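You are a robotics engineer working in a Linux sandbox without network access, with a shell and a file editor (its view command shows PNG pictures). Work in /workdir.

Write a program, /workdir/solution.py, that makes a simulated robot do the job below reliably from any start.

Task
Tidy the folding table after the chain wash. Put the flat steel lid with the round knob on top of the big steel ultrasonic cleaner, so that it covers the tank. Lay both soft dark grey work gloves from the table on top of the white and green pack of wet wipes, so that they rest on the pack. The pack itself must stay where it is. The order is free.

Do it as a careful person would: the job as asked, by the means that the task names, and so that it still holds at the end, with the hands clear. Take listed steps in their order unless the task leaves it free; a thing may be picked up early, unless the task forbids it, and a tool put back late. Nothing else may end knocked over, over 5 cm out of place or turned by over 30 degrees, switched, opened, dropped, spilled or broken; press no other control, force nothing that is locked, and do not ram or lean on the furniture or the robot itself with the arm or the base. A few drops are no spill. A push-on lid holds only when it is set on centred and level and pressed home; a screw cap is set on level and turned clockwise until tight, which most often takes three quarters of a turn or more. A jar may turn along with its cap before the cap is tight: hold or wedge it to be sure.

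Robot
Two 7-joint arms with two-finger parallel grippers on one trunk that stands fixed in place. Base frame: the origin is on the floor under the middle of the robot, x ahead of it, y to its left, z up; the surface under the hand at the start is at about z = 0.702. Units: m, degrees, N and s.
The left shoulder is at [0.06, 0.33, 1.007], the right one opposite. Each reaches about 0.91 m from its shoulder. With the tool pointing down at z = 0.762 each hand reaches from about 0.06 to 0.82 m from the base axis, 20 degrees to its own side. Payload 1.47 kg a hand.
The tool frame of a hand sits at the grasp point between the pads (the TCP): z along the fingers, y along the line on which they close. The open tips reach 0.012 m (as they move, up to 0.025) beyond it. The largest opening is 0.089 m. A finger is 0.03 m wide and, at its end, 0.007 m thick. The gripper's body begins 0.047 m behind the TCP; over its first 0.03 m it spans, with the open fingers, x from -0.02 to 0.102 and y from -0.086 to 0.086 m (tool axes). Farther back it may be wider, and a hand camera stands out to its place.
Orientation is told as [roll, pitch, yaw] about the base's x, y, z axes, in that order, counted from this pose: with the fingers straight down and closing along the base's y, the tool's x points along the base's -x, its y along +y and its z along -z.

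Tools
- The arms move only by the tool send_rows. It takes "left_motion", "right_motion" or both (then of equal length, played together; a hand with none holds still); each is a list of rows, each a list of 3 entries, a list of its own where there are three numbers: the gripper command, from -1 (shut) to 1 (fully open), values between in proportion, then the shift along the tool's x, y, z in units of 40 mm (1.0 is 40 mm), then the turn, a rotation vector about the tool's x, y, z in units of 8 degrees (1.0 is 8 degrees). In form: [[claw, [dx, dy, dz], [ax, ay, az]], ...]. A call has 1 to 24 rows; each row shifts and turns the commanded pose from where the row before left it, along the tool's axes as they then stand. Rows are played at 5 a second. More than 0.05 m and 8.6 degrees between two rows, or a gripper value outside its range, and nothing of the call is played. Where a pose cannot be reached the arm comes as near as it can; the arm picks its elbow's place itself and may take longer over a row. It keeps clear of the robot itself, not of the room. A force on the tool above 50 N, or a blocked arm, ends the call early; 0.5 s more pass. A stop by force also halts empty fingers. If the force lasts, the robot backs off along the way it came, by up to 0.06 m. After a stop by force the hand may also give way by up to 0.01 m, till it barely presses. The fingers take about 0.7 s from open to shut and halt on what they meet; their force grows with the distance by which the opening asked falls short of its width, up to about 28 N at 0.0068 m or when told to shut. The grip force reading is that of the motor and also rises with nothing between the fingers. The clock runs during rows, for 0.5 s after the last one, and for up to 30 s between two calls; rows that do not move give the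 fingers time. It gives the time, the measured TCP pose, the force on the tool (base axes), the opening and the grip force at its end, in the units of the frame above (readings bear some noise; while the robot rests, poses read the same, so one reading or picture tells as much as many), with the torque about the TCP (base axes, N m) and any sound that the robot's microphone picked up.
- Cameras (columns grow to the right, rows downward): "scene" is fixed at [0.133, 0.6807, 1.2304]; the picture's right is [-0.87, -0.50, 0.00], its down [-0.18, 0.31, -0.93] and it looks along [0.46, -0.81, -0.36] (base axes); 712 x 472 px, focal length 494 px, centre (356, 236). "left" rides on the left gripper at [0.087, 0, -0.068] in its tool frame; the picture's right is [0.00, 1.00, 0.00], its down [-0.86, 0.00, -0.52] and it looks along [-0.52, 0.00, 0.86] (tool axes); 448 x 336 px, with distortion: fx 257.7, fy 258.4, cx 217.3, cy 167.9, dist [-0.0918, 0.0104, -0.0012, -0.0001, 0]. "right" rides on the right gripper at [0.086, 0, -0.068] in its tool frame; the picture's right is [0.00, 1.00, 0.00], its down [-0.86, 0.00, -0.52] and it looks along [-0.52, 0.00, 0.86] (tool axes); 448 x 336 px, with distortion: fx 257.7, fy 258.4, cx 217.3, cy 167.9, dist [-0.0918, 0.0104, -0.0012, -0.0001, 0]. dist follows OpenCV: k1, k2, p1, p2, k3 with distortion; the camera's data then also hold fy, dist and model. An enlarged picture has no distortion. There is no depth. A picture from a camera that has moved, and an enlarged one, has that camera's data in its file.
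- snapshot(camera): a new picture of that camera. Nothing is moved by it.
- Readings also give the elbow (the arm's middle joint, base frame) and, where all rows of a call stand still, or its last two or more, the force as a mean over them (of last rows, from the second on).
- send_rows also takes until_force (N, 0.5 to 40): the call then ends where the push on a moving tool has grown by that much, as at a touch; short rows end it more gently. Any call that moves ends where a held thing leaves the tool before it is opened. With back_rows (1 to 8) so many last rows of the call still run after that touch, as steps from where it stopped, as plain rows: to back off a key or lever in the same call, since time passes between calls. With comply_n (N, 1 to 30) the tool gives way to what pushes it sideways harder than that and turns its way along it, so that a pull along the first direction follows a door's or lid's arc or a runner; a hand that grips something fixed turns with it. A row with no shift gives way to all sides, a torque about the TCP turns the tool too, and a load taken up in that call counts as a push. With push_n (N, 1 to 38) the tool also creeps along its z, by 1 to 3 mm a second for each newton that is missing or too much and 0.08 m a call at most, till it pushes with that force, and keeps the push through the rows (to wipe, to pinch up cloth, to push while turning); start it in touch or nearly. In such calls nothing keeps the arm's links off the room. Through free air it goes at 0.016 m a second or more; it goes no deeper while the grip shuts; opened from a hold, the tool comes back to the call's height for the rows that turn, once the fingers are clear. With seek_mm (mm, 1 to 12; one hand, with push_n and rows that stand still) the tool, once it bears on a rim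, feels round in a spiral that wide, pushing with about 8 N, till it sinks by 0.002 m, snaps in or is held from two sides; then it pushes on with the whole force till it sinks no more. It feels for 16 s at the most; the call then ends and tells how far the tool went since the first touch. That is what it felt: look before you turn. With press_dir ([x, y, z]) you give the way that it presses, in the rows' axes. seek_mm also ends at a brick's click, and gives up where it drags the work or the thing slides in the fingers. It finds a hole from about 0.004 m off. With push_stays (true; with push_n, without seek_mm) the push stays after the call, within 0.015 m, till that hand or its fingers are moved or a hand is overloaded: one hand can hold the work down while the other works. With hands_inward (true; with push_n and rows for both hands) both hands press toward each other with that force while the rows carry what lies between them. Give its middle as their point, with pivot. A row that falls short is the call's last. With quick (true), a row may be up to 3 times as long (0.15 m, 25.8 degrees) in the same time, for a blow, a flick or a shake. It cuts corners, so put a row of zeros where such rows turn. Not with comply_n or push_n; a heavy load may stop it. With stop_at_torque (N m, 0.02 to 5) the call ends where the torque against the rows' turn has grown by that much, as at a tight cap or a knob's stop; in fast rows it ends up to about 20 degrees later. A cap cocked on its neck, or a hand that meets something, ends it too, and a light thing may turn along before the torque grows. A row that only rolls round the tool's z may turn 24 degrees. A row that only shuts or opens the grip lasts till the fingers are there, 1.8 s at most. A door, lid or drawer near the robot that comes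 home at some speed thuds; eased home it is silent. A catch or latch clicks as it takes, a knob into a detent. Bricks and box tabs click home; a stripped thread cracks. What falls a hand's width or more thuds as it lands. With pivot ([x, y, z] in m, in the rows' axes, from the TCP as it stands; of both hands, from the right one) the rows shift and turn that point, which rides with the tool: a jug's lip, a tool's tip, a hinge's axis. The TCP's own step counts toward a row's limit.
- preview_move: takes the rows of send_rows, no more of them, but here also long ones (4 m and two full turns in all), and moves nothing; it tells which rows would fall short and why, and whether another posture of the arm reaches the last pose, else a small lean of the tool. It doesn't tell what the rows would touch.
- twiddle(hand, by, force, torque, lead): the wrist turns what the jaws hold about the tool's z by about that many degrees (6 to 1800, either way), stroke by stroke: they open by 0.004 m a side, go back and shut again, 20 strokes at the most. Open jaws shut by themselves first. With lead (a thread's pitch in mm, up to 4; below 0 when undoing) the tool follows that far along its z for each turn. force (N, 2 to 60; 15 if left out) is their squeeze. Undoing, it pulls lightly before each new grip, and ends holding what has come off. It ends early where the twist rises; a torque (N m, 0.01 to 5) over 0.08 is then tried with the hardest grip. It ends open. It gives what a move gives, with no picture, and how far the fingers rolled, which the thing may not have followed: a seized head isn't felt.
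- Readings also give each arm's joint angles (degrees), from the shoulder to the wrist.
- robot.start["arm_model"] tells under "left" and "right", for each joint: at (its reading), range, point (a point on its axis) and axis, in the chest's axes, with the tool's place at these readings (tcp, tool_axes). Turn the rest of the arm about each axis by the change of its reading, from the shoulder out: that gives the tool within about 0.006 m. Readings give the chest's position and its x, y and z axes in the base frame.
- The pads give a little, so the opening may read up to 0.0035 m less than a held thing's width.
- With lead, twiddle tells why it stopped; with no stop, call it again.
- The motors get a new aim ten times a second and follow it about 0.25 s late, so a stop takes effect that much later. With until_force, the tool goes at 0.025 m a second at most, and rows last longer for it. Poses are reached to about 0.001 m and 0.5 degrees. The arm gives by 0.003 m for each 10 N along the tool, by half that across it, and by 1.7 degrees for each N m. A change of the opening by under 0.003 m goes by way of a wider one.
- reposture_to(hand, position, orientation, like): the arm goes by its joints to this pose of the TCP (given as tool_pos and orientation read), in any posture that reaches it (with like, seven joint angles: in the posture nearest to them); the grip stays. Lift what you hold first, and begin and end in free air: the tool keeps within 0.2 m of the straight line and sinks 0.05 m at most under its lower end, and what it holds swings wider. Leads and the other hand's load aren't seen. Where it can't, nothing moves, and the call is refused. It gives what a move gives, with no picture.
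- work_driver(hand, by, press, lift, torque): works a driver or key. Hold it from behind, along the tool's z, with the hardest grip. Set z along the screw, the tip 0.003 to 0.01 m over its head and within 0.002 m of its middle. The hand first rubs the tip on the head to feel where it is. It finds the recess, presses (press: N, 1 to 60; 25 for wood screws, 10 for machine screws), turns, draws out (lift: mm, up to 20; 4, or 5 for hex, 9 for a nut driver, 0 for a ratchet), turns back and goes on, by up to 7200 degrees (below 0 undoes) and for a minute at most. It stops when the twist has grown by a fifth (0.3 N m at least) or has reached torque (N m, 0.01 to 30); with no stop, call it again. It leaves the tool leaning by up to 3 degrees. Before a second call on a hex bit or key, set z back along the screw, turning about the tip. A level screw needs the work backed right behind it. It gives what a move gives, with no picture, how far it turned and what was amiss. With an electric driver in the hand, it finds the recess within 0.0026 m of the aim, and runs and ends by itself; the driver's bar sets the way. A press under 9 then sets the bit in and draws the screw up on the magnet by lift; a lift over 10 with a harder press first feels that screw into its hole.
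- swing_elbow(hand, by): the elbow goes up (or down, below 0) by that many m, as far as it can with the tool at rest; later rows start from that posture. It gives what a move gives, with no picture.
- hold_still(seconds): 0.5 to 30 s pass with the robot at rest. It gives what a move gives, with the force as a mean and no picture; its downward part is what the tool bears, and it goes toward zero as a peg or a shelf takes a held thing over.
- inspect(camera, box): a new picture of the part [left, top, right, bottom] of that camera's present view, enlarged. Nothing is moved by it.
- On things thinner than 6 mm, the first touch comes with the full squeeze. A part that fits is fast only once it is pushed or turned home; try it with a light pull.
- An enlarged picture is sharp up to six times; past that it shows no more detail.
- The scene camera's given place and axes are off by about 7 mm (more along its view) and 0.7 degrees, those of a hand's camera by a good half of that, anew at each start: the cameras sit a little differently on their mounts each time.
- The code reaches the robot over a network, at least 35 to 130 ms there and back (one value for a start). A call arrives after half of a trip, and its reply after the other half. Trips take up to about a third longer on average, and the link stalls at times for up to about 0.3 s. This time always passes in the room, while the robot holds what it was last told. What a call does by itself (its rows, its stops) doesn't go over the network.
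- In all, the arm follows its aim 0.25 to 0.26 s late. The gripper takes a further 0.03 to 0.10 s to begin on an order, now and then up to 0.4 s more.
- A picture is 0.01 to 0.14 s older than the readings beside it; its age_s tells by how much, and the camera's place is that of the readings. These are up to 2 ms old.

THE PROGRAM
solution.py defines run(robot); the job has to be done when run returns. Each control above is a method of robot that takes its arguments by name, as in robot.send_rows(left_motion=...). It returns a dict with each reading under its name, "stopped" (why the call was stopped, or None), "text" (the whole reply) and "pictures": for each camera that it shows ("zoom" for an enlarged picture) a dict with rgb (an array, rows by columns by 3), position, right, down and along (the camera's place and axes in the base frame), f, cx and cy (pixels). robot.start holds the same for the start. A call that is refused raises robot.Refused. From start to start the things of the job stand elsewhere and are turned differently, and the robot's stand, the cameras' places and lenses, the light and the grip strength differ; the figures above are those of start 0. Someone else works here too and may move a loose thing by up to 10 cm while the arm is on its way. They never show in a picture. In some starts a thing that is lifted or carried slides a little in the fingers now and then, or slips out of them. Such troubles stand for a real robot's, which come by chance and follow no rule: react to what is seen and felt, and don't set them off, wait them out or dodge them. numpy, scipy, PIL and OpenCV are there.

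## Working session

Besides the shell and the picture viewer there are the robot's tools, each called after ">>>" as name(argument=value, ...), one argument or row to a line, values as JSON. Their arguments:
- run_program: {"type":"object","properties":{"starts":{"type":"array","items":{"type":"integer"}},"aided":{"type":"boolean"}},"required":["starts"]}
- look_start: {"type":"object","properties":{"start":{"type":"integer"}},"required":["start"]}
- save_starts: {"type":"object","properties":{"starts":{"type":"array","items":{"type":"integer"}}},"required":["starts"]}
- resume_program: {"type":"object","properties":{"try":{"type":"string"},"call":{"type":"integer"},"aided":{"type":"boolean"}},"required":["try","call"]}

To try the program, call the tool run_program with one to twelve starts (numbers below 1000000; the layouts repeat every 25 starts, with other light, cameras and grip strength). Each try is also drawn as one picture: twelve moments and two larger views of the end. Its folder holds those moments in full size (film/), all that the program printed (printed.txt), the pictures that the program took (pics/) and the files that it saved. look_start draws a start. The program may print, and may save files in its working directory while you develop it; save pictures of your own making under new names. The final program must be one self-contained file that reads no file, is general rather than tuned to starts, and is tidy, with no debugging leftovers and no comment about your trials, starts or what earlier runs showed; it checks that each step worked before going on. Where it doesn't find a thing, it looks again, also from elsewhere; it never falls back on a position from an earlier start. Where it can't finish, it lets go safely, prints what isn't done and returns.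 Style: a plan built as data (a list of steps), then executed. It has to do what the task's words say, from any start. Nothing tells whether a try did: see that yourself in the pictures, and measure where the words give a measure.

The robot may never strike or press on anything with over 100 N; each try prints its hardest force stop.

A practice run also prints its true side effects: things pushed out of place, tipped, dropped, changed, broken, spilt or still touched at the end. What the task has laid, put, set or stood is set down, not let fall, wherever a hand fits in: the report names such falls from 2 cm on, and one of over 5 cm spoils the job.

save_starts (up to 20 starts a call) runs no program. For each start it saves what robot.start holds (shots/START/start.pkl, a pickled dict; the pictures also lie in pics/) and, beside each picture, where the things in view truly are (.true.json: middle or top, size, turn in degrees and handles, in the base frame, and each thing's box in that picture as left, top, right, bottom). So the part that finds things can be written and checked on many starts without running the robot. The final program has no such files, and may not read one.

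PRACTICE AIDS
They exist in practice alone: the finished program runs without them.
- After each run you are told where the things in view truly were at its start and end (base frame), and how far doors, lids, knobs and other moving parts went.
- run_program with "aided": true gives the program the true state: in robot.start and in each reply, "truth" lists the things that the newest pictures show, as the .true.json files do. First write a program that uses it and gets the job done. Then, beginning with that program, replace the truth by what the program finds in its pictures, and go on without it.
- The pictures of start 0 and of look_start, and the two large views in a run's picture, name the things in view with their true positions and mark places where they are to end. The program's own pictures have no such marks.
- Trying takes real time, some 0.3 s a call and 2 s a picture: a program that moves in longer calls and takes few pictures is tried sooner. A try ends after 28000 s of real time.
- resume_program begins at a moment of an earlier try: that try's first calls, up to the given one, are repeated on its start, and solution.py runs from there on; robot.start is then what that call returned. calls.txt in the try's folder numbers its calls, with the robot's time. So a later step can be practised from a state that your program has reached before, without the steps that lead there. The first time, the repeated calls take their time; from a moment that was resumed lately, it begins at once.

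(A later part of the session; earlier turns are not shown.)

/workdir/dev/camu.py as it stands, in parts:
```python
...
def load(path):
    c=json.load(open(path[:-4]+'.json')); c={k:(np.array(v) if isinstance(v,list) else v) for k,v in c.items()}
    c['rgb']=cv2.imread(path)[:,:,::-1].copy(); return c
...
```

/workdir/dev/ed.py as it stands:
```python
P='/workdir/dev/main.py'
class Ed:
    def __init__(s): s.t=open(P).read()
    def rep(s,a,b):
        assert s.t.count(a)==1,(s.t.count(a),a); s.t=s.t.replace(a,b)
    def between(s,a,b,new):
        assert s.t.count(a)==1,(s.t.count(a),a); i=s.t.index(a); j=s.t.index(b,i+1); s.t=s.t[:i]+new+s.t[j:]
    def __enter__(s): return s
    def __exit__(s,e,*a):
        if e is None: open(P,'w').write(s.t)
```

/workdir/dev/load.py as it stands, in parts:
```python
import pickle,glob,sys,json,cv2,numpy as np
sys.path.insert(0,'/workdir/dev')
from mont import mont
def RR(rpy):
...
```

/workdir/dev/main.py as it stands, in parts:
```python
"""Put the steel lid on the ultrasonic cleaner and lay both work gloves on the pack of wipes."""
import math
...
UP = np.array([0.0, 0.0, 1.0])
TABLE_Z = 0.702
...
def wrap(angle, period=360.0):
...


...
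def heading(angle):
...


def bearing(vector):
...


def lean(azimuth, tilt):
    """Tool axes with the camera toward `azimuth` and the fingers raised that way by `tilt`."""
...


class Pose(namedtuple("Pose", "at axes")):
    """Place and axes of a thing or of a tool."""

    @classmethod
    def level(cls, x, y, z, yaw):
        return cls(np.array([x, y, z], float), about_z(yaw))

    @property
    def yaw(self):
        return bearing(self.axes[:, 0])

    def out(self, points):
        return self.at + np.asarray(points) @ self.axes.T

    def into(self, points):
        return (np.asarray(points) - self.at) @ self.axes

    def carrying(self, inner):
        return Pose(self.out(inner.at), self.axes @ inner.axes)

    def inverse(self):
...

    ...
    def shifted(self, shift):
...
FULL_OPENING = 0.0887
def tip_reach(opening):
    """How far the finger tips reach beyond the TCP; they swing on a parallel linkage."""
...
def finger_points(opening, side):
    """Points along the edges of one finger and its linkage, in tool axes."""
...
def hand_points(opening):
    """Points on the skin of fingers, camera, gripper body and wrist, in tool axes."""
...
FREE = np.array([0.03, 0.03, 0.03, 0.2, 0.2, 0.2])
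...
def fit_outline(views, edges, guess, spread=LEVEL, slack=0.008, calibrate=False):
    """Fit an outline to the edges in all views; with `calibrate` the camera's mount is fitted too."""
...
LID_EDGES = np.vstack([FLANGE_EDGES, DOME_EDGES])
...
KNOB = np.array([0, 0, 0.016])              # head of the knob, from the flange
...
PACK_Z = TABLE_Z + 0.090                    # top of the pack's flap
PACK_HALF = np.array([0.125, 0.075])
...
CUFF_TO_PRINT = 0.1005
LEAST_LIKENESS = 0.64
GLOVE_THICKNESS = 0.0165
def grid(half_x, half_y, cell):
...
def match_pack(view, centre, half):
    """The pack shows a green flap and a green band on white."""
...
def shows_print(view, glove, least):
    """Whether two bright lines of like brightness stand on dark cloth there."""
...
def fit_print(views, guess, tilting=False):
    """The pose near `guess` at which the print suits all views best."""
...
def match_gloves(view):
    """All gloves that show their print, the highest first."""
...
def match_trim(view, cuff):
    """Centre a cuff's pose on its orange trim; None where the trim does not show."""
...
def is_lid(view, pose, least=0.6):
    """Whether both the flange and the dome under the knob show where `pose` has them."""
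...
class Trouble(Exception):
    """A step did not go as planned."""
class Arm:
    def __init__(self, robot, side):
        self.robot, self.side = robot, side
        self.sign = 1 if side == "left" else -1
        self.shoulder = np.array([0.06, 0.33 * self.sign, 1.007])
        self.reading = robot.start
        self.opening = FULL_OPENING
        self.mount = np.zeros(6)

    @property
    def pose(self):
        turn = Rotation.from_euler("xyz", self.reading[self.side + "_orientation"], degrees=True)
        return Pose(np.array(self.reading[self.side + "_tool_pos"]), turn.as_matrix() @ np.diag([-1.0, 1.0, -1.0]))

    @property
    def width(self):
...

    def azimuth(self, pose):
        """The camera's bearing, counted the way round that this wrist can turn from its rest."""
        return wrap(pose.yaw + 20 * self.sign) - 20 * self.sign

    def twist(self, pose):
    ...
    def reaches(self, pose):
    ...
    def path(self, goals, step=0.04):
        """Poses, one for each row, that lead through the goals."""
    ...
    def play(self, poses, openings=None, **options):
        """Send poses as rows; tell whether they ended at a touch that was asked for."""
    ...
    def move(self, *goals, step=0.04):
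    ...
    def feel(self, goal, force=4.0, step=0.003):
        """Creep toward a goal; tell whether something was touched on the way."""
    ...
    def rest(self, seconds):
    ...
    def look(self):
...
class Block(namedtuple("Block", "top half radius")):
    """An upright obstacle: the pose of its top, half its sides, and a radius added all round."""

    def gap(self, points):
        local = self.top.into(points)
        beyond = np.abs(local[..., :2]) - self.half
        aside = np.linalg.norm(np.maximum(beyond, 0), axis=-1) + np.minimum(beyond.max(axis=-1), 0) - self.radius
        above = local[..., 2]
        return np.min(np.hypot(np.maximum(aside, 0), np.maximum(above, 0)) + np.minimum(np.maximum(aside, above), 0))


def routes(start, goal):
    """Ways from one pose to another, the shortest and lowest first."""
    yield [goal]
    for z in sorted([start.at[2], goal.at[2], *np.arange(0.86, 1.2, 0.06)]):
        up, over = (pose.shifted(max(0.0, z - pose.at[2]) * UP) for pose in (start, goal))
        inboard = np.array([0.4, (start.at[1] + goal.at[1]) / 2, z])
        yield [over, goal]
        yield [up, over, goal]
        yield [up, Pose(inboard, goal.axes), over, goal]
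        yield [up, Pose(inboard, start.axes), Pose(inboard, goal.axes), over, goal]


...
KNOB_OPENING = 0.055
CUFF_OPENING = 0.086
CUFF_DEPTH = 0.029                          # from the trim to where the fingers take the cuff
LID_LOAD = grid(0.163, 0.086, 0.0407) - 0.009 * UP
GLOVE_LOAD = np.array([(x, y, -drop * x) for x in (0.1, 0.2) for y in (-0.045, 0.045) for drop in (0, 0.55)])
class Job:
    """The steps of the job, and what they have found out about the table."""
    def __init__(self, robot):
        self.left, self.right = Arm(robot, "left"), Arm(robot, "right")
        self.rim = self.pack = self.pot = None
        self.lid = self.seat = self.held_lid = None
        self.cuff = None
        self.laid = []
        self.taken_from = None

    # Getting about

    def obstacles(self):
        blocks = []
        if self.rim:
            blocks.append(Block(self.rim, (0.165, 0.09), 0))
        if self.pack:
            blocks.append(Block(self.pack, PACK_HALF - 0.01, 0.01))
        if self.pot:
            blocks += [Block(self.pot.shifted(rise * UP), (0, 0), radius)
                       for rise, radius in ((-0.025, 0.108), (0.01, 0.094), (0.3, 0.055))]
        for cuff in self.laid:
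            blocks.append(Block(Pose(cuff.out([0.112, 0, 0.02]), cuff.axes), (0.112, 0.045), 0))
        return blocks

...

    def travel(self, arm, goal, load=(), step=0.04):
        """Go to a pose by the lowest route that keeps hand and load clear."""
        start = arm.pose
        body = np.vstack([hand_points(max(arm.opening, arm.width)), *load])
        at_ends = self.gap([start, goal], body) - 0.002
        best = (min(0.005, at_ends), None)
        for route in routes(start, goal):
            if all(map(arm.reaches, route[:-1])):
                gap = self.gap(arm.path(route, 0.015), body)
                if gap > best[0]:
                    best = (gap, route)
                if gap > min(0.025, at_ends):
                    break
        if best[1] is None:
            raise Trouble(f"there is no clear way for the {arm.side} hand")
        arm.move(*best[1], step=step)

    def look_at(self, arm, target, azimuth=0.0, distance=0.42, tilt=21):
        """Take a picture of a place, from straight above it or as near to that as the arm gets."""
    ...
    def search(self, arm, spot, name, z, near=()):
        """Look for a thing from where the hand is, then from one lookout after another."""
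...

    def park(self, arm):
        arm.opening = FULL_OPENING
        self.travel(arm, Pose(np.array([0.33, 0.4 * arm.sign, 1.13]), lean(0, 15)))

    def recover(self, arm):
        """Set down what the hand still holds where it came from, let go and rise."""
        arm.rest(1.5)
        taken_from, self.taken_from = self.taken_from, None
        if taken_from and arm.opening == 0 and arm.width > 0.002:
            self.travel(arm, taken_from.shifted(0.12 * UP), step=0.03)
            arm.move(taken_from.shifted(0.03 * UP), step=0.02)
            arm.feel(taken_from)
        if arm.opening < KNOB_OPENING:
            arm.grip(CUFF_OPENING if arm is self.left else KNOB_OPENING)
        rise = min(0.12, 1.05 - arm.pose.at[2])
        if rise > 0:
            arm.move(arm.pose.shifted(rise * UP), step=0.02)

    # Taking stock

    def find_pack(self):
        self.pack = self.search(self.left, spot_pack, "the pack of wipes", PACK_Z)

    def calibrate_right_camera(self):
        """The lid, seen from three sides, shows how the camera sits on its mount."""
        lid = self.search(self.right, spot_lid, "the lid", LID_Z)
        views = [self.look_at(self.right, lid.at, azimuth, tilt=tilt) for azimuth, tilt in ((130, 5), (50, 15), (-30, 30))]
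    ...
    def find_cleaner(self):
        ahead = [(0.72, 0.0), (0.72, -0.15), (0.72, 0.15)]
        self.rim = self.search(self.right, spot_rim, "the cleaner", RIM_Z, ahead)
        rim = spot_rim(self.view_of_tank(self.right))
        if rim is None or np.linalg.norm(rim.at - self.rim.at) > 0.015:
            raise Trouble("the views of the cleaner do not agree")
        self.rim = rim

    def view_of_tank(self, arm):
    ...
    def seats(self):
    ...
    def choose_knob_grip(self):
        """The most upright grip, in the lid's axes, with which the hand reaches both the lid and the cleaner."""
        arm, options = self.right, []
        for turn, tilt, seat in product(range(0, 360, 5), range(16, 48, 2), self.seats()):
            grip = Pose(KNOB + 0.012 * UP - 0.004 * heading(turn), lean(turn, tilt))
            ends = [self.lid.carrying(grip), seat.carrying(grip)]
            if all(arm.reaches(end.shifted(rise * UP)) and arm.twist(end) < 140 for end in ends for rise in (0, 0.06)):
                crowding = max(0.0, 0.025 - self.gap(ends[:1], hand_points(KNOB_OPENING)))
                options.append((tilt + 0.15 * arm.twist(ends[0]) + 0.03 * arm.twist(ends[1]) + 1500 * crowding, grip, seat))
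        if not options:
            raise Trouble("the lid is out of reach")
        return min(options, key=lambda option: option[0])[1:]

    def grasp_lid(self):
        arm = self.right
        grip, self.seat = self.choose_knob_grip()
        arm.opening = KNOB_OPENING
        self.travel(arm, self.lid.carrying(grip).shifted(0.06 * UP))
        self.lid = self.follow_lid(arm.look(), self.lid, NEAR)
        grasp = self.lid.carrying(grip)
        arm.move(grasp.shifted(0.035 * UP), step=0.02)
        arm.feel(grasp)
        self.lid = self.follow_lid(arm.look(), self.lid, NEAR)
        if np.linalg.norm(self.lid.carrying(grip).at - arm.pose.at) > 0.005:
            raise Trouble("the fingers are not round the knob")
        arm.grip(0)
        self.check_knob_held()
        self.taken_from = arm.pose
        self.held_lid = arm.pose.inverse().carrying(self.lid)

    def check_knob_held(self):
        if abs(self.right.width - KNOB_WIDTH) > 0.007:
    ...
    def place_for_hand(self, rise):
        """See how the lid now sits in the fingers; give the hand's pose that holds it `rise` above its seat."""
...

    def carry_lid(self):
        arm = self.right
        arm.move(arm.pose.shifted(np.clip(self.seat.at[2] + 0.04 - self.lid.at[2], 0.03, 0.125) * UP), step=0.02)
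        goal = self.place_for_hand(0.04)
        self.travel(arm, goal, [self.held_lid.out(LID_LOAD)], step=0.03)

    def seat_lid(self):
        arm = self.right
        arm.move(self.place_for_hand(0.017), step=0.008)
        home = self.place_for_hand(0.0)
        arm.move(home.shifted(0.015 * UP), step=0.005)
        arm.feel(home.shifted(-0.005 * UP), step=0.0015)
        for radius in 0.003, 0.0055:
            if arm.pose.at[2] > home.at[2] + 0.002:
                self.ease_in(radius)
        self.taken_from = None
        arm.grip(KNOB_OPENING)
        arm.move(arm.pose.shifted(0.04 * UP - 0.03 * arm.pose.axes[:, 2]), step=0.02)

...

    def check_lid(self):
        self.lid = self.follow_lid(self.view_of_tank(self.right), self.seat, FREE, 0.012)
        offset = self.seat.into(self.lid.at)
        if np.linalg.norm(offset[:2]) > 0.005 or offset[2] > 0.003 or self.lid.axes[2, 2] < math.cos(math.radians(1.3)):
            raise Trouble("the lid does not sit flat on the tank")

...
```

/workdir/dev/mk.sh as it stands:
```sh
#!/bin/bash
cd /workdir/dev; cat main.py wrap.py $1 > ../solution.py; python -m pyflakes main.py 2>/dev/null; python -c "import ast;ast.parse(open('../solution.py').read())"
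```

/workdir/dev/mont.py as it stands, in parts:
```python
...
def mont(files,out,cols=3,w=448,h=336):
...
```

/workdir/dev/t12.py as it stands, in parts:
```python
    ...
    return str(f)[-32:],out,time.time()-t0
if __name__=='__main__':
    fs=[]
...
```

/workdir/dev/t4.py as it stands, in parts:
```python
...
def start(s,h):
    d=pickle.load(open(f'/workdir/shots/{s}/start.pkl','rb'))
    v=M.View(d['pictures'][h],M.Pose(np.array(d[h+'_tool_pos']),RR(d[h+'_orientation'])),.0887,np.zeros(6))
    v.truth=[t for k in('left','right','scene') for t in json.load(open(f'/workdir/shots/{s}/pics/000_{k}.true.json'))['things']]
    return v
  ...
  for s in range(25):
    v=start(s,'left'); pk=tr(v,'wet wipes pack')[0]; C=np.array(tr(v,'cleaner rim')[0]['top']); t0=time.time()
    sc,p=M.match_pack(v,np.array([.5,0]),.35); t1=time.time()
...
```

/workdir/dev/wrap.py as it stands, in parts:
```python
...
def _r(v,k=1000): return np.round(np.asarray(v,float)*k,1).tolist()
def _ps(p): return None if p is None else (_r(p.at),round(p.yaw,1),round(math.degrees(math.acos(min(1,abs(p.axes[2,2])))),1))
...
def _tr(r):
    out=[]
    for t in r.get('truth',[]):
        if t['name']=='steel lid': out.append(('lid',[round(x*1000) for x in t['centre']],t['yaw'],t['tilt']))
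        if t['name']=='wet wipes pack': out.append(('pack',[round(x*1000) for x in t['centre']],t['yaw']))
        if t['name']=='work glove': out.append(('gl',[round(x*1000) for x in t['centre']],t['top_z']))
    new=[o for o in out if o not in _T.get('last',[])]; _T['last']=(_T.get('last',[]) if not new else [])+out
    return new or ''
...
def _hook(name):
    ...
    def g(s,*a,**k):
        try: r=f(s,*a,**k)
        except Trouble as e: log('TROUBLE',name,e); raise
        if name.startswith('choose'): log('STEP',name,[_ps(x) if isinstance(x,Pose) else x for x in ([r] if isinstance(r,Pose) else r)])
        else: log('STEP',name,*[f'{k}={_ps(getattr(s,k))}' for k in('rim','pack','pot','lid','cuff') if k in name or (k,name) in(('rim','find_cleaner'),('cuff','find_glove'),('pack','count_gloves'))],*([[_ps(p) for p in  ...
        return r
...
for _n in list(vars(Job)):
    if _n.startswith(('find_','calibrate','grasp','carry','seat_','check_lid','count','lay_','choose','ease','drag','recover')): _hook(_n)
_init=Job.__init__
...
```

View /workdir/dev/m.png

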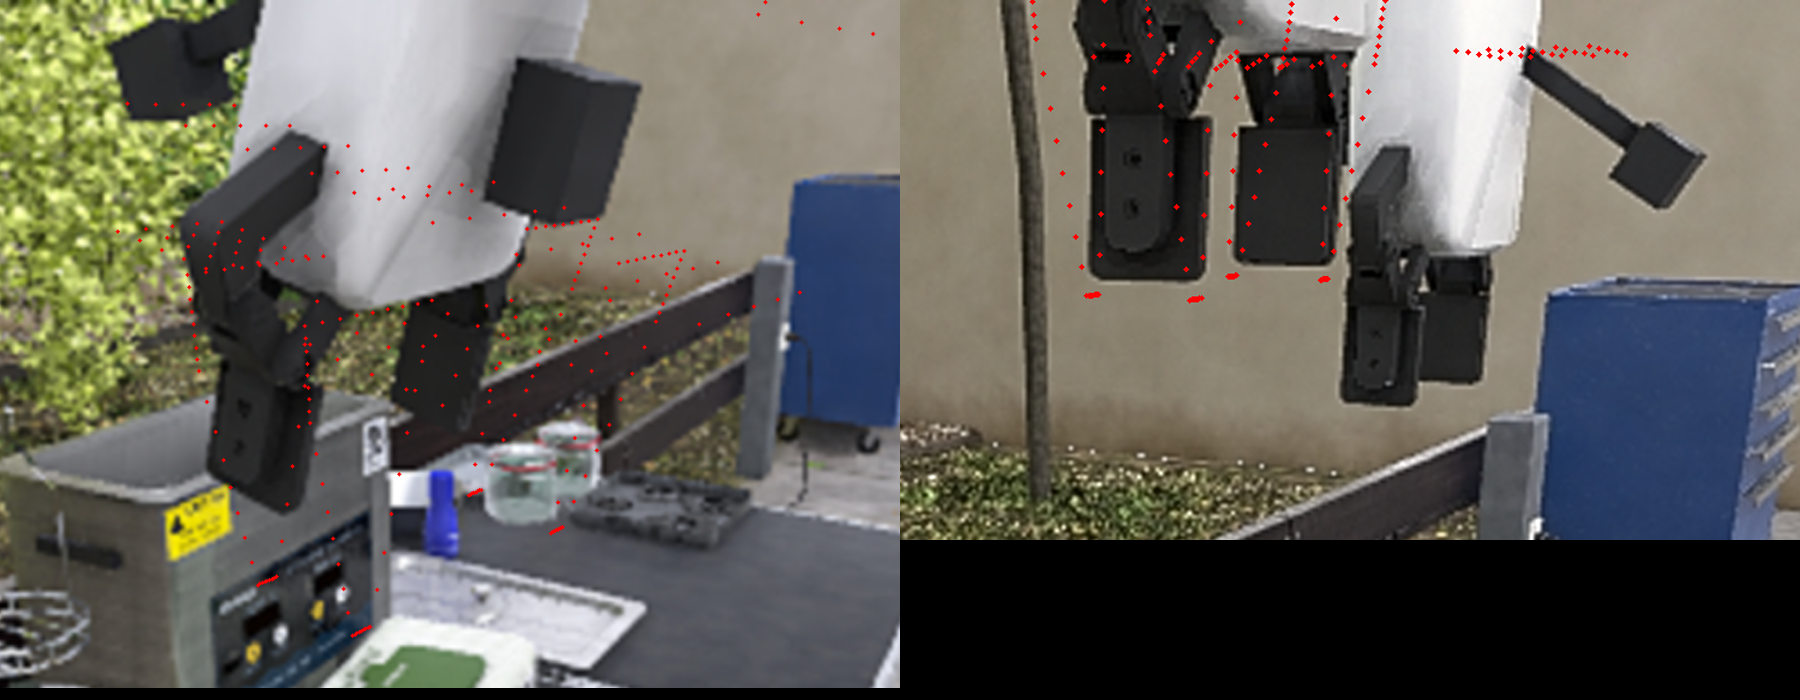

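```bash
cd /workdir/dev && python - <<'E'
from ed import Ed
with Ed() as e:
    e.rep('''        self.mount = np.zeros(6)

    @property
    def pose''','''        self.mount = np.zeros(6)
        self.let_go()

    def let_go(self):
        self.taken_from, self.load = None, np.empty((0, 3))

    @property
    def pose''')
    e.rep('''        self.lid = self.seat = self.held_lid = None
        self.cuff = None
        self.laid = []
        self.taken_from = None
''','''        self.lid = self.seat = self.held_lid = None
        self.glove = self.cuff = None
        self.laid = []
        self.blocked_grips = []
        self.dig = 0.0                      # how much deeper than usual the finger tips go beside a cuff
''')
    e.between("    def obstacles(self):","    def gap(self",'''    def obstacles(self):
        blocks = []
        if self.rim:
            blocks.append(Block(self.rim, (0.165, 0.09), 0))
        if self.pack:
            blocks.append(Block(self.pack.shifted(-0.005 * UP), PACK_HALF, 0))
        if self.pot:
            blocks += [Block(self.pot.shifted(rise * UP), (0, 0), radius)
                       for rise, radius in ((-0.025, 0.108), (0.01, 0.094), (0.3, 0.055))]
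        return blocks + [Block(glove, (0.115, 0.045), 0) for glove in self.laid]

''')
    e.rep("def travel(self, arm, goal, load=(), step=0.04):","def travel(self, arm, goal, step=0.04):")
    e.rep("max(arm.opening, arm.width)), *load])","max(arm.opening, arm.width)), arm.load])")
    e.rep("inboard = np.array([0.4, (start","inboard = np.array([0.36, (start")
    e.between("    def park(self, arm):","    # Taking stock",'''    def park(self, arm):
        arm.opening = FULL_OPENING
        self.travel(arm, arm.parking)

    def recover(self, arm):
        """Set down what the hand still holds where it came from, let go and rise."""
        arm.rest(1.5)
        if arm.taken_from and arm.width > 0.002:
            if np.linalg.norm((arm.pose.at - arm.taken_from.at)[:2]) > 0.02:
                self.travel(arm, arm.taken_from.shifted(0.1 * UP), step=0.03)
            arm.move(arm.taken_from.shifted(min(0.02, arm.pose.at[2] - arm.taken_from.at[2]) * UP), step=0.02)
            arm.feel(arm.taken_from)
        arm.let_go()
        if arm.opening < KNOB_OPENING:
            arm.grip(CUFF_OPENING if arm is self.left else KNOB_OPENING)
        rise = min(0.12, 1.05 - arm.pose.at[2])
        if rise > 0:
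            arm.move(arm.pose.shifted(rise * UP), step=0.02)

''')
    e.rep('''        self.reading = robot.start
''','''        self.parking = Pose(np.array([0.33, 0.4 * self.sign, 1.13]), lean(0, 15))
        self.reading = robot.start
''')
    e.rep('''    def azimuth(self, pose):''','''    def is_parked(self):
        return np.linalg.norm(self.pose.at - self.parking.at) < 0.02

    def azimuth(self, pose):''')
    e.rep('''        if rim is None or np.linalg.norm(rim.at - self.rim.at) > 0.015:
            raise''','''        if rim is None or np.linalg.norm(rim.at - self.rim.at) > 0.015:
            self.rim = None
            raise''')
    e.between('''        arm, options = self.right, []
        for turn, tilt, seat''',"    def grasp_lid",'''        arm, options = self.right, []
        for turn, seat in product(range(0, 360, 5), self.seats()):
            for tilt in range(16, 48, 2):
                grip = Pose(KNOB + 0.012 * UP - 0.004 * heading(turn), lean(turn, tilt))
                take, put = self.lid.carrying(grip), seat.carrying(grip)
                if max(arm.twist(take), arm.twist(put)) > 140:
                    break
                if all(arm.reaches(end.shifted(rise * UP)) for end in (put, take) for rise in (0.06, 0)):
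                    crowding = max(0.0, 0.025 - self.gap([take], hand_points(KNOB_OPENING)))
                    options.append((tilt + 0.15 * arm.twist(take) + 0.03 * arm.twist(put) + 1500 * crowding, grip, seat))
                    break
        if not options:
            raise Trouble("the lid is out of reach")
        return min(options, key=lambda option: option[0])[1:]

''')
    e.rep('''        self.taken_from = arm.pose
        self.held_lid = arm.pose.inverse().carrying(self.lid)
''','''        self.held_lid = arm.pose.inverse().carrying(self.lid)
        arm.taken_from, arm.load = arm.pose, self.held_lid.out(LID_LOAD)
''')
    e.between("    def carry_lid(self):","    def seat_lid",'''    def carry_lid(self):
        arm = self.right
        arm.move(arm.pose.shifted(0.04 * UP), step=0.015)
        goal = self.place_for_hand(0.04)
        arm.move(arm.pose.shifted(np.clip(goal.at[2] - arm.pose.at[2], 0, 0.15) * UP), step=0.03)
        self.travel(arm, goal, step=0.03)

''')
    e.rep('''        self.taken_from = None
        arm.grip(KNOB_OPENING)''','''        arm.let_go()
        arm.grip(KNOB_OPENING)''')
    e.t=e.t[:e.t.index("    def check_lid(self):")]+'''    def lid_is_seated(self, arm):
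        if self.held_lid is None:
            return False
        view = self.view_of_tank(arm)
        lid = fit_outline([view], LID_EDGES, self.seat, FREE, 0.012)[0]
        if not is_lid(view, lid):
            return False
        self.lid, offset = lid, self.seat.into(lid.at)
        return np.linalg.norm(offset[:2]) < 0.005 and offset[2] < 0.003 and lid.slope < 1.3

    # The gloves

    def on_pack(self, glove):
        middle = self.pack.into(glove.out([0.01, 0, 0]))
        return middle[2] > -0.005 and bool(np.all(np.abs(middle[:2]) < PACK_HALF - [0.06, 0.022]))

    def gloves_are_laid(self):
        """Look down on the pack and the table round it. A glove that lies a layer higher hides the other one."""
        view = self.look_at(self.left, self.pack.at, 0, 0.33)
        gloves = match_gloves(view)
        score, pack = match_pack(view, self.pack.at, 0.25)
        covered = any(glove.at[2] > PACK_Z - 0.02 for glove in gloves)
        if score > 0.6 and not covered or score > 0.45 and np.linalg.norm(pack.at - self.pack.at) > 0.02:
            self.pack = pack
        self.laid = [glove for glove in gloves if self.on_pack(glove)]
        stacked = len(gloves) == len(self.laid) == 1 and gloves[0].at[2] > PACK_Z + 1.85 * GLOVE_THICKNESS
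        return len(self.laid) >= 2 or stacked

    def spot_loose_glove(self, view):
        return next((glove for glove in match_gloves(view) if not self.on_pack(glove)), None)

    def find_glove(self):
        """Two close views of the print give a glove's place, height and slope, and its trim gives the cuff."""
        arm, views = self.left, []
        near = [self.glove.at] if self.glove else []
        glove = self.search(arm, self.spot_loose_glove, "a glove that is not on the pack", TABLE_Z, near)
        for distance, tilt in (0.27, 28), (0.23, 2):
            views.append(self.look_at(arm, glove.out([-0.045, 0, 0]), glove.yaw, distance, tilt))
            close = [seen for seen in match_gloves(views[-1]) if np.linalg.norm(seen.at - glove.at) < 0.06]
            if not close:
                raise Trouble("the glove is not where it was")
            glove = close[0]
        glove = fit_print(views, glove)
        sloping = fit_print(views, glove, tilting=True)
        self.glove = glove = sloping if sloping.slope > 10 else glove
        if not all(shows_print(view, glove, LEAST_LIKENESS) for view in views):
            raise Trouble("the views of the glove do not agree")
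        cuff = Pose(glove.out([-CUFF_TO_PRINT, 0, 0]), glove.axes)
        cuff = match_trim(views[-1], cuff) or cuff
        self.cuff = cuff.shifted(max(0.0, TABLE_Z + GLOVE_THICKNESS - cuff.at[2]) * UP)

    def choose_cuff_grip(self, cuff):
        """The hand's pose across a cuff that stays clearest of the things round it, and its gap to them."""
        arm, body, options = self.left, hand_points(CUFF_OPENING), []
        for depth, (turn, aside), tilt in product((0, -0.005, 0.005), CUFF_LEEWAY, (0, -5, 5, 10, 20)):
            axes = cuff.axes @ lean(turn, tilt)
            tips = cuff.out([CUFF_DEPTH + depth, aside,
                             0.0005 - GLOVE_THICKNESS - self.dig + 0.011 * math.sin(math.radians(abs(tilt)))])
            tips[2] = max(tips[2], TABLE_Z)
            pose = Pose(tips - tip_reach(CUFF_OPENING) * axes[:, 2], axes)
            if arm.reaches(pose) and arm.twist(pose) < 165:
                gap = self.gap([pose.shifted(0.008 * UP), pose.shifted(0.04 * UP)], body[body[:, 2] > 0])
                gap = min(gap, self.gap([pose, pose.shifted(0.04 * UP)], body[body[:, 2] <= 0]))
                repeats = sum(np.linalg.norm(pose.out(body) - other.out(body), axis=1).max() < 0.015
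                              for other in self.blocked_grips)
                merit = (min(gap, 0.012) - 0.0003 * abs(turn) - 0.0003 * abs(tilt) - 0.4 * abs(depth)
                         - 0.6 * abs(aside) - 0.004 * repeats)
                options.append((merit, pose, gap))
        if not options:
            raise Trouble("the glove is out of reach")
        return max(options, key=lambda option: option[0])[1:]

    def grasp_glove(self):
        arm = self.left
        grasp, gap = self.choose_cuff_grip(self.cuff)
        if gap < -0.005:
            raise Trouble("the glove lies too close to other things")
        arm.opening = CUFF_OPENING
        self.travel(arm, grasp.shifted(0.04 * UP), step=0.025)
        arm.feel(grasp, force=3)
        cuff = match_trim(arm.look(), self.cuff)
        if cuff is None or np.linalg.norm(cuff.at - self.cuff.at) > 0.01:
            raise Trouble("the glove is not where it was")
        if arm.pose.at[2] > grasp.at[2] + 0.004 + 0.0015 * len(self.blocked_grips):
            self.blocked_grips.append(grasp)
            raise Trouble("the fingers met something above the cuff")
        self.pinch_cuff()
        arm.move(arm.pose.shifted(0.08 * UP), step=0.02)
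        self.check_cuff_held()
        self.blocked_grips, self.dig = [], 0.0

    def pinch_cuff(self):
        """Shut the fingers with their tips level, toward the side with more room."""
        arm = self.left
        start = arm.pose
        freer = max((-1, 1), key=lambda side: self.gap([start], finger_points(CUFF_OPENING, side)))
        openings = [0.08, 0.072, 0.064, 0.056, 0.046, 0.035, 0.024, 0.012, 0, 0, 0]
        arm.play([start.shifted(start.axes @ [0, freer * (CUFF_OPENING - max(opening, 0.012)) / 2,
                                              tip_reach(CUFF_OPENING) - tip_reach(opening)])
                  for opening in openings], openings)
        arm.taken_from, arm.load = arm.pose, GLOVE_LOAD @ lean(0, 8)
        if arm.width > 0.02 and self.dig > -0.005:
            self.dig -= 0.003
            raise Trouble("the fingers hold more than one cuff")
        if arm.width < 0.005 and self.dig < 0.005:
            self.dig += 0.003
            raise Trouble("the fingers hold too little of the cuff")

    def check_cuff_held(self):
        if self.left.width < 0.002:
            raise Trouble("the cuff is not between the fingers")

    def beds(self, end, side):
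        """Poses of the hand that lay a glove on one half of the pack, each with its cost and the glove's middle."""
        arm, body, options = self.left, hand_points(CUFF_OPENING), []
        along = Pose.level(*self.pack.at, self.pack.yaw + end)
        for aside, tilt in product(np.arange(0.04, -0.02, -0.005), (15, 8)):
            start, middle = along.out([[-0.118, side * aside, 0], [-0.008, side * (0.022 + 0.2 * aside), 0]])
            bed = Pose.level(*start, bearing(middle - start))
            pose = Pose(bed.out([CUFF_DEPTH - 0.004, 0, 0.035]), lean(bed.yaw, tilt))
            if arm.reaches(pose) and arm.twist(pose) < 150:
                crowding = max(0.0, 0.014 - self.gap([pose.shifted(0.04 * UP)], body))
                options.append((4 * crowding + 0.5 * (0.04 - aside) + 0.0002 * (15 - tilt), pose, middle))
        return options

    def choose_bed(self):
        """The first glove takes the more cramped half, so that the second one has room beside it."""
        halves = {(end, side): self.beds(end, side) for end, side in product((0, 180), (-1, 1))}
        options = []
        for (end, side), beds in halves.items():
            other_half = min([0.05] + [bed[0] for bed in halves[end, -side]])
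            for cost, pose, middle in beds:
                cost += 0.00005 * abs(self.left.azimuth(pose) - self.left.azimuth(self.left.pose))
                for glove in self.laid:
                    apart = abs((self.pack.into(glove.at) - self.pack.into(middle))[1])
                    cost += 1.5 * max(0.0, 0.06 - apart) + 0.01 * (abs(wrap(glove.yaw - pose.yaw)) > 90)
                options.append((cost if self.laid else cost + 2 * other_half + 0.001 * side, pose))
        if not options:
            raise Trouble("the pack is out of reach")
        return min(options, key=lambda option: option[0])[1]

    def lay_glove(self):
        arm = self.left
        release = self.choose_bed()
        self.travel(arm, release.shifted(0.1 * UP), step=0.03)
        self.check_cuff_held()
        arm.move(release.shifted(0.015 * UP), step=0.015)
        touched = arm.feel(release.shifted(-0.022 * UP), force=3, step=0.002)
        self.check_cuff_held()
        if not touched:
            raise Trouble("the pack is not under the glove")
        arm.let_go()
        arm.play([arm.pose.shifted(0.004 * UP)] * 4, [CUFF_OPENING] * 4)
        arm.move(arm.pose.shifted(0.09 * UP), step=0.015)


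# ------------------------------------------------------------------ the plan

Task = namedtuple("Task", "name arm goal steps tries vital", defaults=[2, False])


def make_plan(job):
    left, right = job.left, job.right
    cover_tank = [job.find_lid, job.grasp_lid, job.carry_lid, job.seat_lid]
    park_left = Task("take the left hand away", left, left.is_parked, [partial(job.park, left)])
    park_right = Task("take the right hand away", right, right.is_parked, [partial(job.park, right)])
    return [
        Task("find the pack", left, lambda: job.pack, [job.find_pack]),
        park_left,
        Task("calibrate the right camera", right, lambda: right.mount.any(), [job.calibrate_right_camera], 3),
        Task("find the cleaner", right, lambda: job.rim, [job.find_cleaner], 3, vital=True),
        Task("put the lid on the cleaner", right, partial(job.lid_is_seated, right), cover_tank, 7),
        park_right,
        Task("calibrate the left camera", left, lambda: left.mount.any(), [job.calibrate_left_camera]),
        Task("find the pot", left, lambda: job.pot, [job.find_pot]),
        Task("find the pack", left, lambda: job.pack, [job.find_pack], vital=True),
        Task("lay both gloves on the pack", left, job.gloves_are_laid,
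             [job.find_glove, job.grasp_glove, job.lay_glove], 12),
        park_left,
        Task("leave the lid on the cleaner", right, partial(job.lid_is_seated, right), cover_tank, 3),
        park_right,
    ]


def carry_out(job, task):
    """Go through a task's steps till its goal is seen to hold."""
    for tries_left in range(task.tries, -1, -1):
        try:
            if task.goal():
                return True
            for step in task.steps if tries_left else []:
                step()
        except Trouble as trouble:
            print(f"{task.name}: {trouble}")
            try:
                job.recover(task.arm)
            except Trouble as further:
                print(f"{task.name}: while letting go, {further}")
    return False


def run(robot):
    job = Job(robot)
    plan, undone = make_plan(job), []
    for index, task in enumerate(plan):
        if not carry_out(job, task):
            undone += plan[index:] if task.vital else [task]
            if task.vital:
                break
    if undone:
        print("Not done: " + "; ".join(task.name for task in undone))
    else:
        print("The lid covers the tank and both gloves lie on the pack.")
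'''
    e.rep('''    def out(self, points):''','''    @property
    def slope(self):
        return math.degrees(math.acos(min(1.0, self.axes[2, 2])))

    def out(self, points):''')
    e.rep("LID_LOAD = grid","CUFF_LEEWAY = [(0, 0), (0, -0.004), (0, 0.004), *product((-5, 5), (0, -0.003, 0.003)), (-10, 0), (10, 0)]\nLID_LOAD = grid")
E
cat > t14.py <<'E'
from load import *
import main as M, time
def layout(s):
    T=[t for k in('left','right','scene') for t in json.load(open(f'/workdir/shots/{s}/pics/000_{k}.true.json'))['things']]
    g=lambda n:[t for t in T if t['name']==n][0]
    class R: start=pickle.load(open(f'/workdir/shots/{s}/start.pkl','rb'))
    j=M.Job(R); C=np.array(g('cleaner rim')['top'])
    j.rim=M.Pose.level(*C,g('cleaner rim')['yaw']); j.pack=M.Pose.level(*g('wet wipes pack')['centre'][:2],M.PACK_Z,g('wet wipes pack')['yaw'])
    j.lid=M.Pose.level(*g('steel lid')['centre'][:2],M.LID_Z,g('steel lid')['yaw'])
    j.pot=M.Pose.level(C[0]-.063,C[1]+.27,M.POT_Z,0)
    j.cuff=M.Pose.level(C[0]-.2255,C[1]+.160,.735,81.5)
    return j
def put(arm,P):
    from scipy.spatial.transform import Rotation
    arm.reading=dict(arm.reading); arm.reading[arm.side+'_tool_pos']=P.at.tolist(); arm.reading[arm.side+'_orientation']=Rotation.from_matrix(P.axes@np.diag([-1.,1,-1])).as_euler('xyz',degrees=True).tolist()
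def tilt(P): return round(np.degrees(np.arcsin(P.axes[2,0])))
if __name__=='__main__':
  for s in range(25):
    j=layout(s); a=j.left; t0=time.time(); grip,seat=j.choose_knob_grip(); t1=time.time()
    g,gap=j.choose_cuff_grip(j.cuff); out=[]
    moves=[]
    a.move=lambda *G,step=0: moves.append(G)
    for k in range(2):
        put(a,g.shifted([-.037,0,.09])); a.opening=0; a.reading['left_gripper_width']=.012; a.load=M.GLOVE_LOAD@M.lean(0,8)
        b=j.choose_bed(); j.travel(a,b.shifted(.1*M.UP)); L=j.pack.into(b.at); gl=M.Pose.level(*b.out([0,0,0])[:2],.81,b.yaw); gl=M.Pose(gl.out([.08,0,0]),gl.axes)
        out.append((round(a.azimuth(b)),round(L[1]*1000),tilt(b),round(j.gap([b.shifted(.04*M.UP)],M.hand_points(.086))*1000),len(moves[-1]),round(max(p.at[2] for p in moves[-1]),2))); j.laid=[gl]
    print(s,'pack',(j.pack.at-j.rim.at)[:2].round(2),round(j.pack.yaw),'knob',tilt(grip),'cuff gap',round(gap*1000),round(g.yaw-81.5),tilt(g),(j.cuff.into(g.at)[:2]*1000).round(),str(out).replace('np.float64','').replace(' ',''),round(t1-t0,1),round(time.time()-t1,1))
E
python t14.py
```

```text
0 pack [-0.21  0.02] 100 knob 30 cuff gap 6 0 5 [28. -0.] [(-83,-34,15,15,5,(0.93)),(-75,38,15,40,5,(0.98))] 0.2 1.3
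1 pack [-0.27  0.07] 174 knob 16 cuff gap 11 0 10 [27.  0.] [(-1,38,15,63,5,(0.93)),(-11,-38,15,40,5,(0.98))] 0.2 1.0Traceback (most recent call last):
  File "/workdir/dev/t14.py", line 25, in <module>
    b=j.choose_bed(); j.travel(a,b.shifted(.1*M.UP)); L=j.pack.into(b.at); gl=M.Pose.level(*b.out([0,0,0])[:2],.81,b.yaw); gl=M.Pose(gl.out([.08,0,0]),gl.axes)
                      ~~~~~~~~^^^^^^^^^^^^^^^^^^^^^^
  File "/workdir/dev/main.py", line 652, in travel
    raise Trouble(f"there is no clear way for the {arm.side} hand")
main.Trouble: there is no clear way for the left hand
```

```bash
cd /workdir/dev && cat > t15.py <<'E'
from t14 import *
j=layout(2); a=j.left; g,gap=j.choose_cuff_grip(j.cuff)
put(a,g.shifted([-.037,0,.09])); a.opening=0; a.reading['left_gripper_width']=.012; a.load=M.GLOVE_LOAD@M.lean(0,8)
b=j.choose_bed().shifted(.1*M.UP); body=np.vstack([M.hand_points(.012),a.load])
print(b.at,b.yaw,j.pack.into(b.at),j.gap([a.pose],body),j.gap([b],body),a.reaches(b),a.azimuth(b))
for r in M.routes(a.pose,b): print(len(r),round(r[0].at[2],2),all(map(a.reaches,r[:-1])),round(j.gap(a.path(r,.015),body),3),end=' | ')
E
python t15.py
```

```text
[ 0.52916251 -0.14025743  0.927     ] 80.6900675259798 [0.09348548 0.0049029  0.135     ] 0.029292899556602428 0.01813913915674402 False 80.69006752597977
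1 0.93 True -0.017 | 2 0.93 False -0.017 | 3 0.82 False -0.017 | 4 0.82 False 0.0 | 5 0.82 False 0.0 | 2 0.93 False -0.017 | 3 0.86 False -0.015 | 4 0.86 False 0.013 | 5 0.86 False 0.013 | 2 0.93 False -0.017 | 3 0.92 False -0.003 | 4 0.92 False 0.018 | 5 0.92 False 0.018 | 2 0.93 False -0.017 | 3 0.93 False -0.003 | 4 0.93 False 0.018 | 5 0.93 False 0.018 | 2 0.98 False -0.013 | 3 0.98 False 0.018 | 4 0.98 False 0.018 | 5 0.98 False 0.018 | 2 1.04 False -0.009 | 3 1.04 False 0.018 | 4 1.04 False 0.018 | 5 1.04 False 0.018 | 2 1.1 False -0.001 | 3 1.1 False 0.018 | 4 1.1 False 0.018 | 5 1.1 False 0.018 | 2 1.16 False 0.003 | 3 1.16 False 0.018 | 4 1.16 False 0.018 | 5 1.16 False 0.018 | 
```

```bash
cd /workdir/dev && python - <<'E'
from ed import Ed
with Ed() as e:
    e.rep("            if arm.reaches(pose) and arm.twist(pose) < 150:\n                crowding","            if arm.reaches(pose) and arm.reaches(pose.shifted(0.11 * UP)) and arm.twist(pose) < 150:\n                crowding")
    e.rep("            if arm.reaches(pose) and arm.twist(pose) < 165:","            if arm.reaches(pose) and arm.reaches(pose.shifted(0.09 * UP)) and arm.twist(pose) < 165:")
E
python t14.py
```

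```text
0 pack [-0.21  0.02] 100 knob 30 cuff gap 6 0 5 [28. -0.] [(-83,-34,15,15,5,(0.93)),(-75,38,15,40,5,(0.98))] 0.3 1.6
1 pack [-0.27  0.07] 174 knob 16 cuff gap 11 0 10 [27.  0.] [(-1,38,15,63,5,(0.93)),(-11,-38,15,40,5,(0.98))] 0.3 1.2
2 pack [-0.2   0.01] -88 knob 16 cuff gap 10 0 5 [23.  0.] [(-79,9,15,14,5,(0.93)),(-83,-38,15,40,5,(0.98))] 0.3 2.2
3 pack [-0.37 -0.  ] -7 knob 16 cuff gap 11 0 10 [27.  0.] [(-2,-38,15,63,5,(0.93)),(-12,38,15,40,5,(0.93))] 0.3 1.4
4 pack [-0.42  0.01] 8 knob 40 cuff gap 11 0 10 [27.  0.] [(13,-38,15,63,5,(0.93)),(3,38,15,40,3,(0.93))] 0.2 1.2
5 pack [-0.26  0.02] 92 knob 20 cuff gap 6 -5 0 [29.  0.] [(97,-38,15,41,4,(0.93)),(87,38,15,40,4,(0.93))] 0.3 0.9
6 pack [-0.3   0.04] -18 knob 16 cuff gap 11 0 10 [27.  0.] [(-13,-38,15,63,5,(0.93)),(-23,38,15,40,5,(0.98))] 0.3 1.3
7 pack [-0.38  0.1 ] -101 knob 16 cuff gap -3 -10 -5 [35. -0.] [(84,38,15,63,1,(0.93)),(74,-38,15,40,3,(0.93))] 0.3 1.1
8 pack [-0.4   0.09] 113 knob 24 cuff gap 11 0 10 [27.  0.] [(-62,38,15,63,5,(0.93)),(-72,-38,15,40,5,(0.93))] 0.3 1.1
9 pack [-0.28 -0.01] -6 knob 16 cuff gap 11 0 10 [27.  0.] [(-1,-38,15,63,5,(0.93)),(-11,38,15,40,5,(0.93))] 0.3 1.0
10 pack [-0.38  0.01] -138 knob 16 cuff gap 11 0 10 [27.  0.] [(47,38,15,63,1,(0.93)),(37,-38,15,40,3,(0.93))] 0.3 1.0
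11 pack [-0.41 -0.06] 90 knob 20 cuff gap 11 0 10 [27.  0.] [(-85,38,15,63,5,(0.93)),(-95,-38,15,40,5,(0.93))] 0.3 1.6
12 pack [-0.32 -0.01] -161 knob 16 cuff gap 11 0 10 [27.  0.] [(24,38,15,63,5,(0.93)),(14,-38,15,40,5,(0.93))] 0.3 1.1
13 pack [-0.42 -0.01] 98 knob 30 cuff gap 11 0 10 [27.  0.] [(-77,38,15,63,5,(0.93)),(-87,-38,15,40,5,(0.93))] 0.3 1.3
14 pack [-0.4   0.13] -77 knob 16 cuff gap 11 0 10 [27.  0.] [(-72,-38,15,63,5,(0.98)),(-82,38,15,40,5,(0.98))] 0.3 1.5
15 pack [-0.2   0.01] -88 knob 16 cuff gap 10 0 5 [23.  0.] [(-79,9,15,14,5,(0.93)),(-83,-38,15,40,5,(0.98))] 0.3 1.4
16 pack [-0.26  0.01] -34 knob 16 cuff gap 11 0 10 [27.  0.] [(-29,-38,15,63,5,(0.93)),(-39,38,15,40,5,(0.98))] 0.3 1.2
17 pack [-0.3   0.01] 176 knob 24 cuff gap 11 0 10 [27.  0.] [(1,38,15,63,5,(0.93)),(-9,-38,15,40,5,(0.93))] 0.3 1.2
18 pack [-0.36 -0.03] 6 knob 16 cuff gap 11 0 10 [27.  0.] [(11,-38,15,63,5,(0.93)),(1,38,15,40,5,(0.93))] 0.3 1.2
19 pack [-0.2   0.01] -88 knob 16 cuff gap 10 0 5 [23.  0.] [(-79,9,15,14,5,(0.93)),(-83,-38,15,40,5,(0.98))] 0.4 1.6
20 pack [-0.25  0.04] -2 knob 16 cuff gap 11 0 10 [27.  0.] [(3,-38,15,63,5,(0.93)),(-7,38,15,40,5,(0.98))] 0.3 1.2
21 pack [-0.37  0.01] -162 knob 16 cuff gap 11 0 10 [27.  0.] [(23,38,15,63,5,(0.93)),(13,-38,15,40,3,(0.93))] 0.4 1.2
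22 pack [-0.38  0.07] 85 knob 24 cuff gap 1 -5 0 [29.  0.] [(90,-38,15,63,1,(0.93)),(80,38,15,40,3,(0.93))] 0.3 0.8
23 pack [-0.26  0.01] -146 knob 16 cuff gap 11 0 10 [27.  0.] [(39,38,15,63,5,(0.93)),(29,-38,15,40,5,(0.93))] 0.3 1.1
24 pack [-0.42  0.11] 144 knob 30 cuff gap 11 0 10 [27.  0.] [(-31,38,15,63,5,(0.93)),(-41,-38,15,40,5,(0.93))] 0.3 1.0
```

```bash
cd /workdir && python - <<'E'
import sys; sys.path.insert(0,'dev')
import cv2
from mont import mont
ims=[]
for s in (7,22,5,14):
    ims.append(cv2.imread(f'shots/{s}/pics/000_left.png')); ims.append(cv2.imread(f'shots/{s}/pics/000_scene.png')[200:472,60:460])
mont(ims,'dev/m.png',4,450,338)
E
```

```text
(no output)
```

View /workdir/dev/m.png

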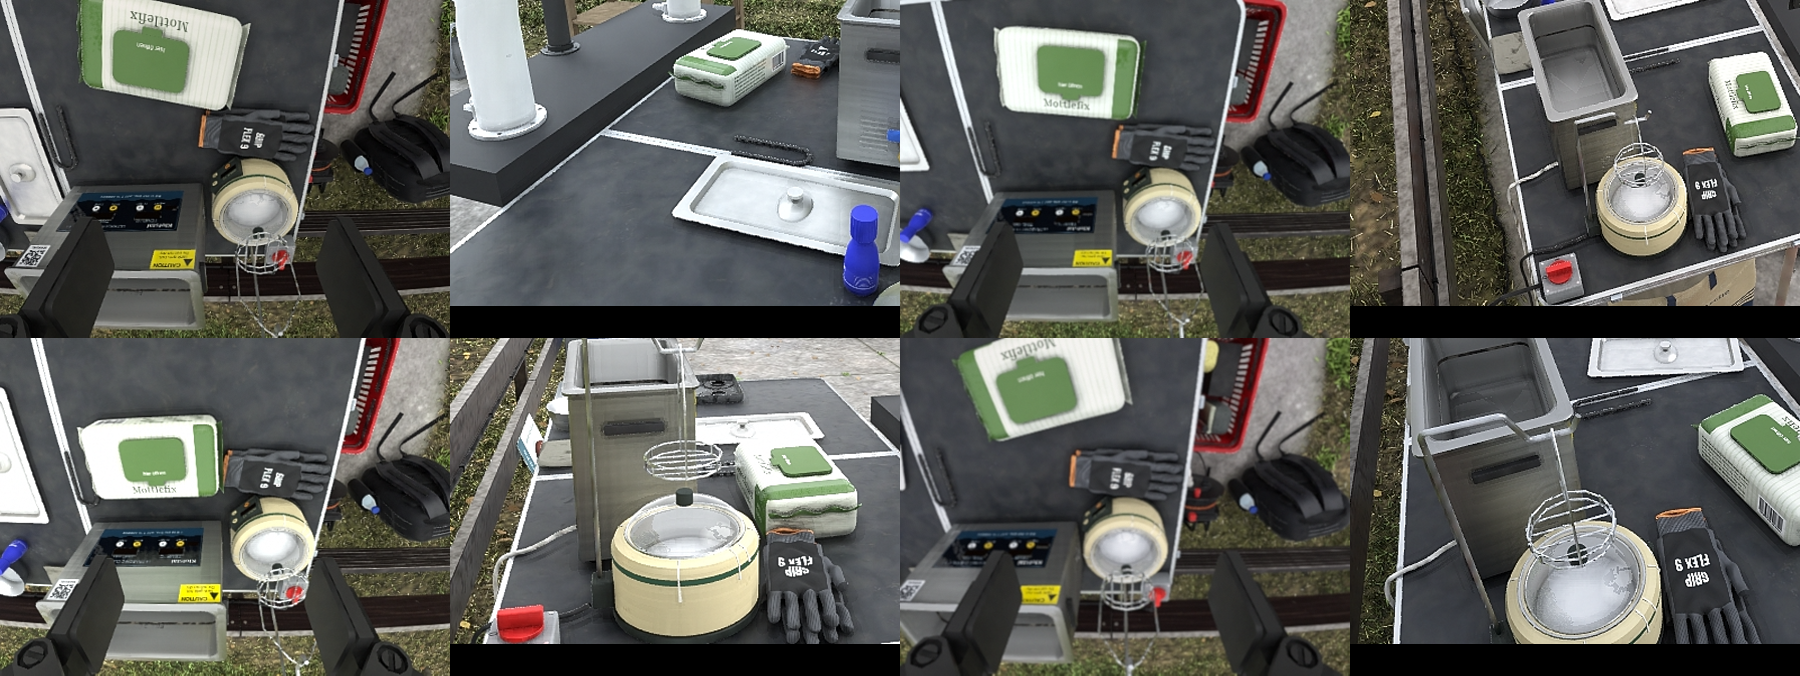

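```bash
cd /workdir/dev && python - <<'E'
from ed import Ed
with Ed() as e:
    e.rep('''    def grasp_glove(self):
        arm = self.left
        grasp, gap = self.choose_cuff_grip(self.cuff)
        if gap < -0.005:
            raise Trouble("the glove lies too close to other things")
''','''    def choose_drag(self):
        """The pose of the shut hand on the wrist of the glove, and the shortest shift that frees the cuff."""
        arm, cuff, options = self.left, self.cuff, []
        shut, wide = hand_points(0), hand_points(CUFF_OPENING)
        on_table = Pose(np.r_[cuff.out([CUFF_DEPTH, 0, 0])[:2], TABLE_Z + 0.013], lean(cuff.yaw, 0))
        back = grid(0.07, 0.04, 0.02) + [0.065, 0, 0]
        for distance, way in product((0.02, 0.035, 0.05, 0.07), range(75, 286, 15)):
            shift = distance * heading(cuff.yaw + way)
            room = min(0.015, self.gap([on_table.shifted(shift)], wide))
            rubbing = min(0.0, self.gap([cuff.shifted(shift)], back) + 0.005)
            for turn in 0, -45, 45, -90, 90:
                axes = lean(cuff.yaw + turn, 0)
                pose = Pose(cuff.out([0.04, 0, 0]) - tip_reach(0) * axes[:, 2], axes)
                ends = [pose.shifted(-0.005 * UP), pose.shifted(shift - 0.005 * UP), pose.shifted(0.06 * UP)]
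                if all(map(arm.reaches, ends)) and arm.twist(pose) < 150:
                    crowding = min(0.0, self.gap(ends, shut) - 0.01)
                    options.append((room + 0.5 * rubbing + 2 * crowding - 0.08 * distance - 1e-5 * abs(turn), pose, shift))
        if not options:
            raise Trouble("the glove is out of reach")
        return max(options, key=lambda option: option[0])[1:]

    def make_room(self):
        """Where the open hand does not fit round the cuff, drag the glove to a freer place with shut finger tips."""
        arm = self.left
        for _ in range(2):
            if self.choose_cuff_grip(self.cuff)[1] > 0.003 and len(self.blocked_grips) < 2:
                return
            contact, shift = self.choose_drag()
            arm.grip(0)
            self.travel(arm, contact.shifted(0.03 * UP), step=0.025)
            arm.move(contact.shifted(0.008 * UP), step=0.008)
            if not arm.feel(contact.shifted(-0.012 * UP), force=2, step=0.001):
                raise Trouble("the glove is not where it was")
            here = arm.pose
            arm.play([here, here, *arm.path([here.shifted(shift)], 0.005)], push_n=5)
            arm.move(arm.pose.shifted(0.06 * UP), step=0.02)
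            self.blocked_grips = []
            self.find_glove()

    def grasp_glove(self):
        arm = self.left
        grasp, gap = self.choose_cuff_grip(self.cuff)
        if gap < -0.005:
            raise Trouble("the glove lies too close to other things")
''')
    e.rep('''        freer = max((-1, 1), key=lambda side: self.gap([start], finger_points(CUFF_OPENING, side)))
''','''        gaps = [self.gap([start.shifted(-GLOVE_THICKNESS * UP)], finger_points(CUFF_OPENING, side)) for side in (-1, 1)]
        freer = np.clip((gaps[1] - gaps[0]) / 0.04, -1, 1)
''')
    e.rep("[job.find_glove, job.grasp_glove, job.lay_glove]","[job.find_glove, job.make_room, job.grasp_glove, job.lay_glove]")
E
python - <<'E'
t=open('/workdir/dev/wrap.py').read()
t=t.replace("('cuff','find_glove'),('pack','count_gloves'))],*([[_ps(p) for p in s.laid]] if 'count' in name else [])","('cuff','find_glove'),('pack','gloves_are_laid'))],*([r] if r is not None else []),*([[(_r(s.pack.into(p.at)),round(wrap(p.yaw-s.pack.yaw))) for p in s.laid]] if 'laid' in name else [])")
t=t.replace("'check_lid','count','lay_','choose','ease','drag','recover'","'lid_is','gloves_are','lay_','choose','ease','make_room','pinch','recover'")
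t=t.replace("[_ps(x) if isinstance(x,Pose) else x for","[_ps(x) if isinstance(x,Pose) else _r(x) for")
open('/workdir/dev/wrap.py','w').write(t)
E
cat > gl.py <<'E'

_plan=make_plan
def make_plan(job):
    t=[t for t in job.left.robot.start['truth'] if t['name']=='cleaner rim'][0]
    job.rim=Pose.level(*t['top'],t['yaw']); P=_plan(job)
    return [P[0],P[5],*P[6:11]]
E
./mk.sh gl.py
```

```text
(no output)
```

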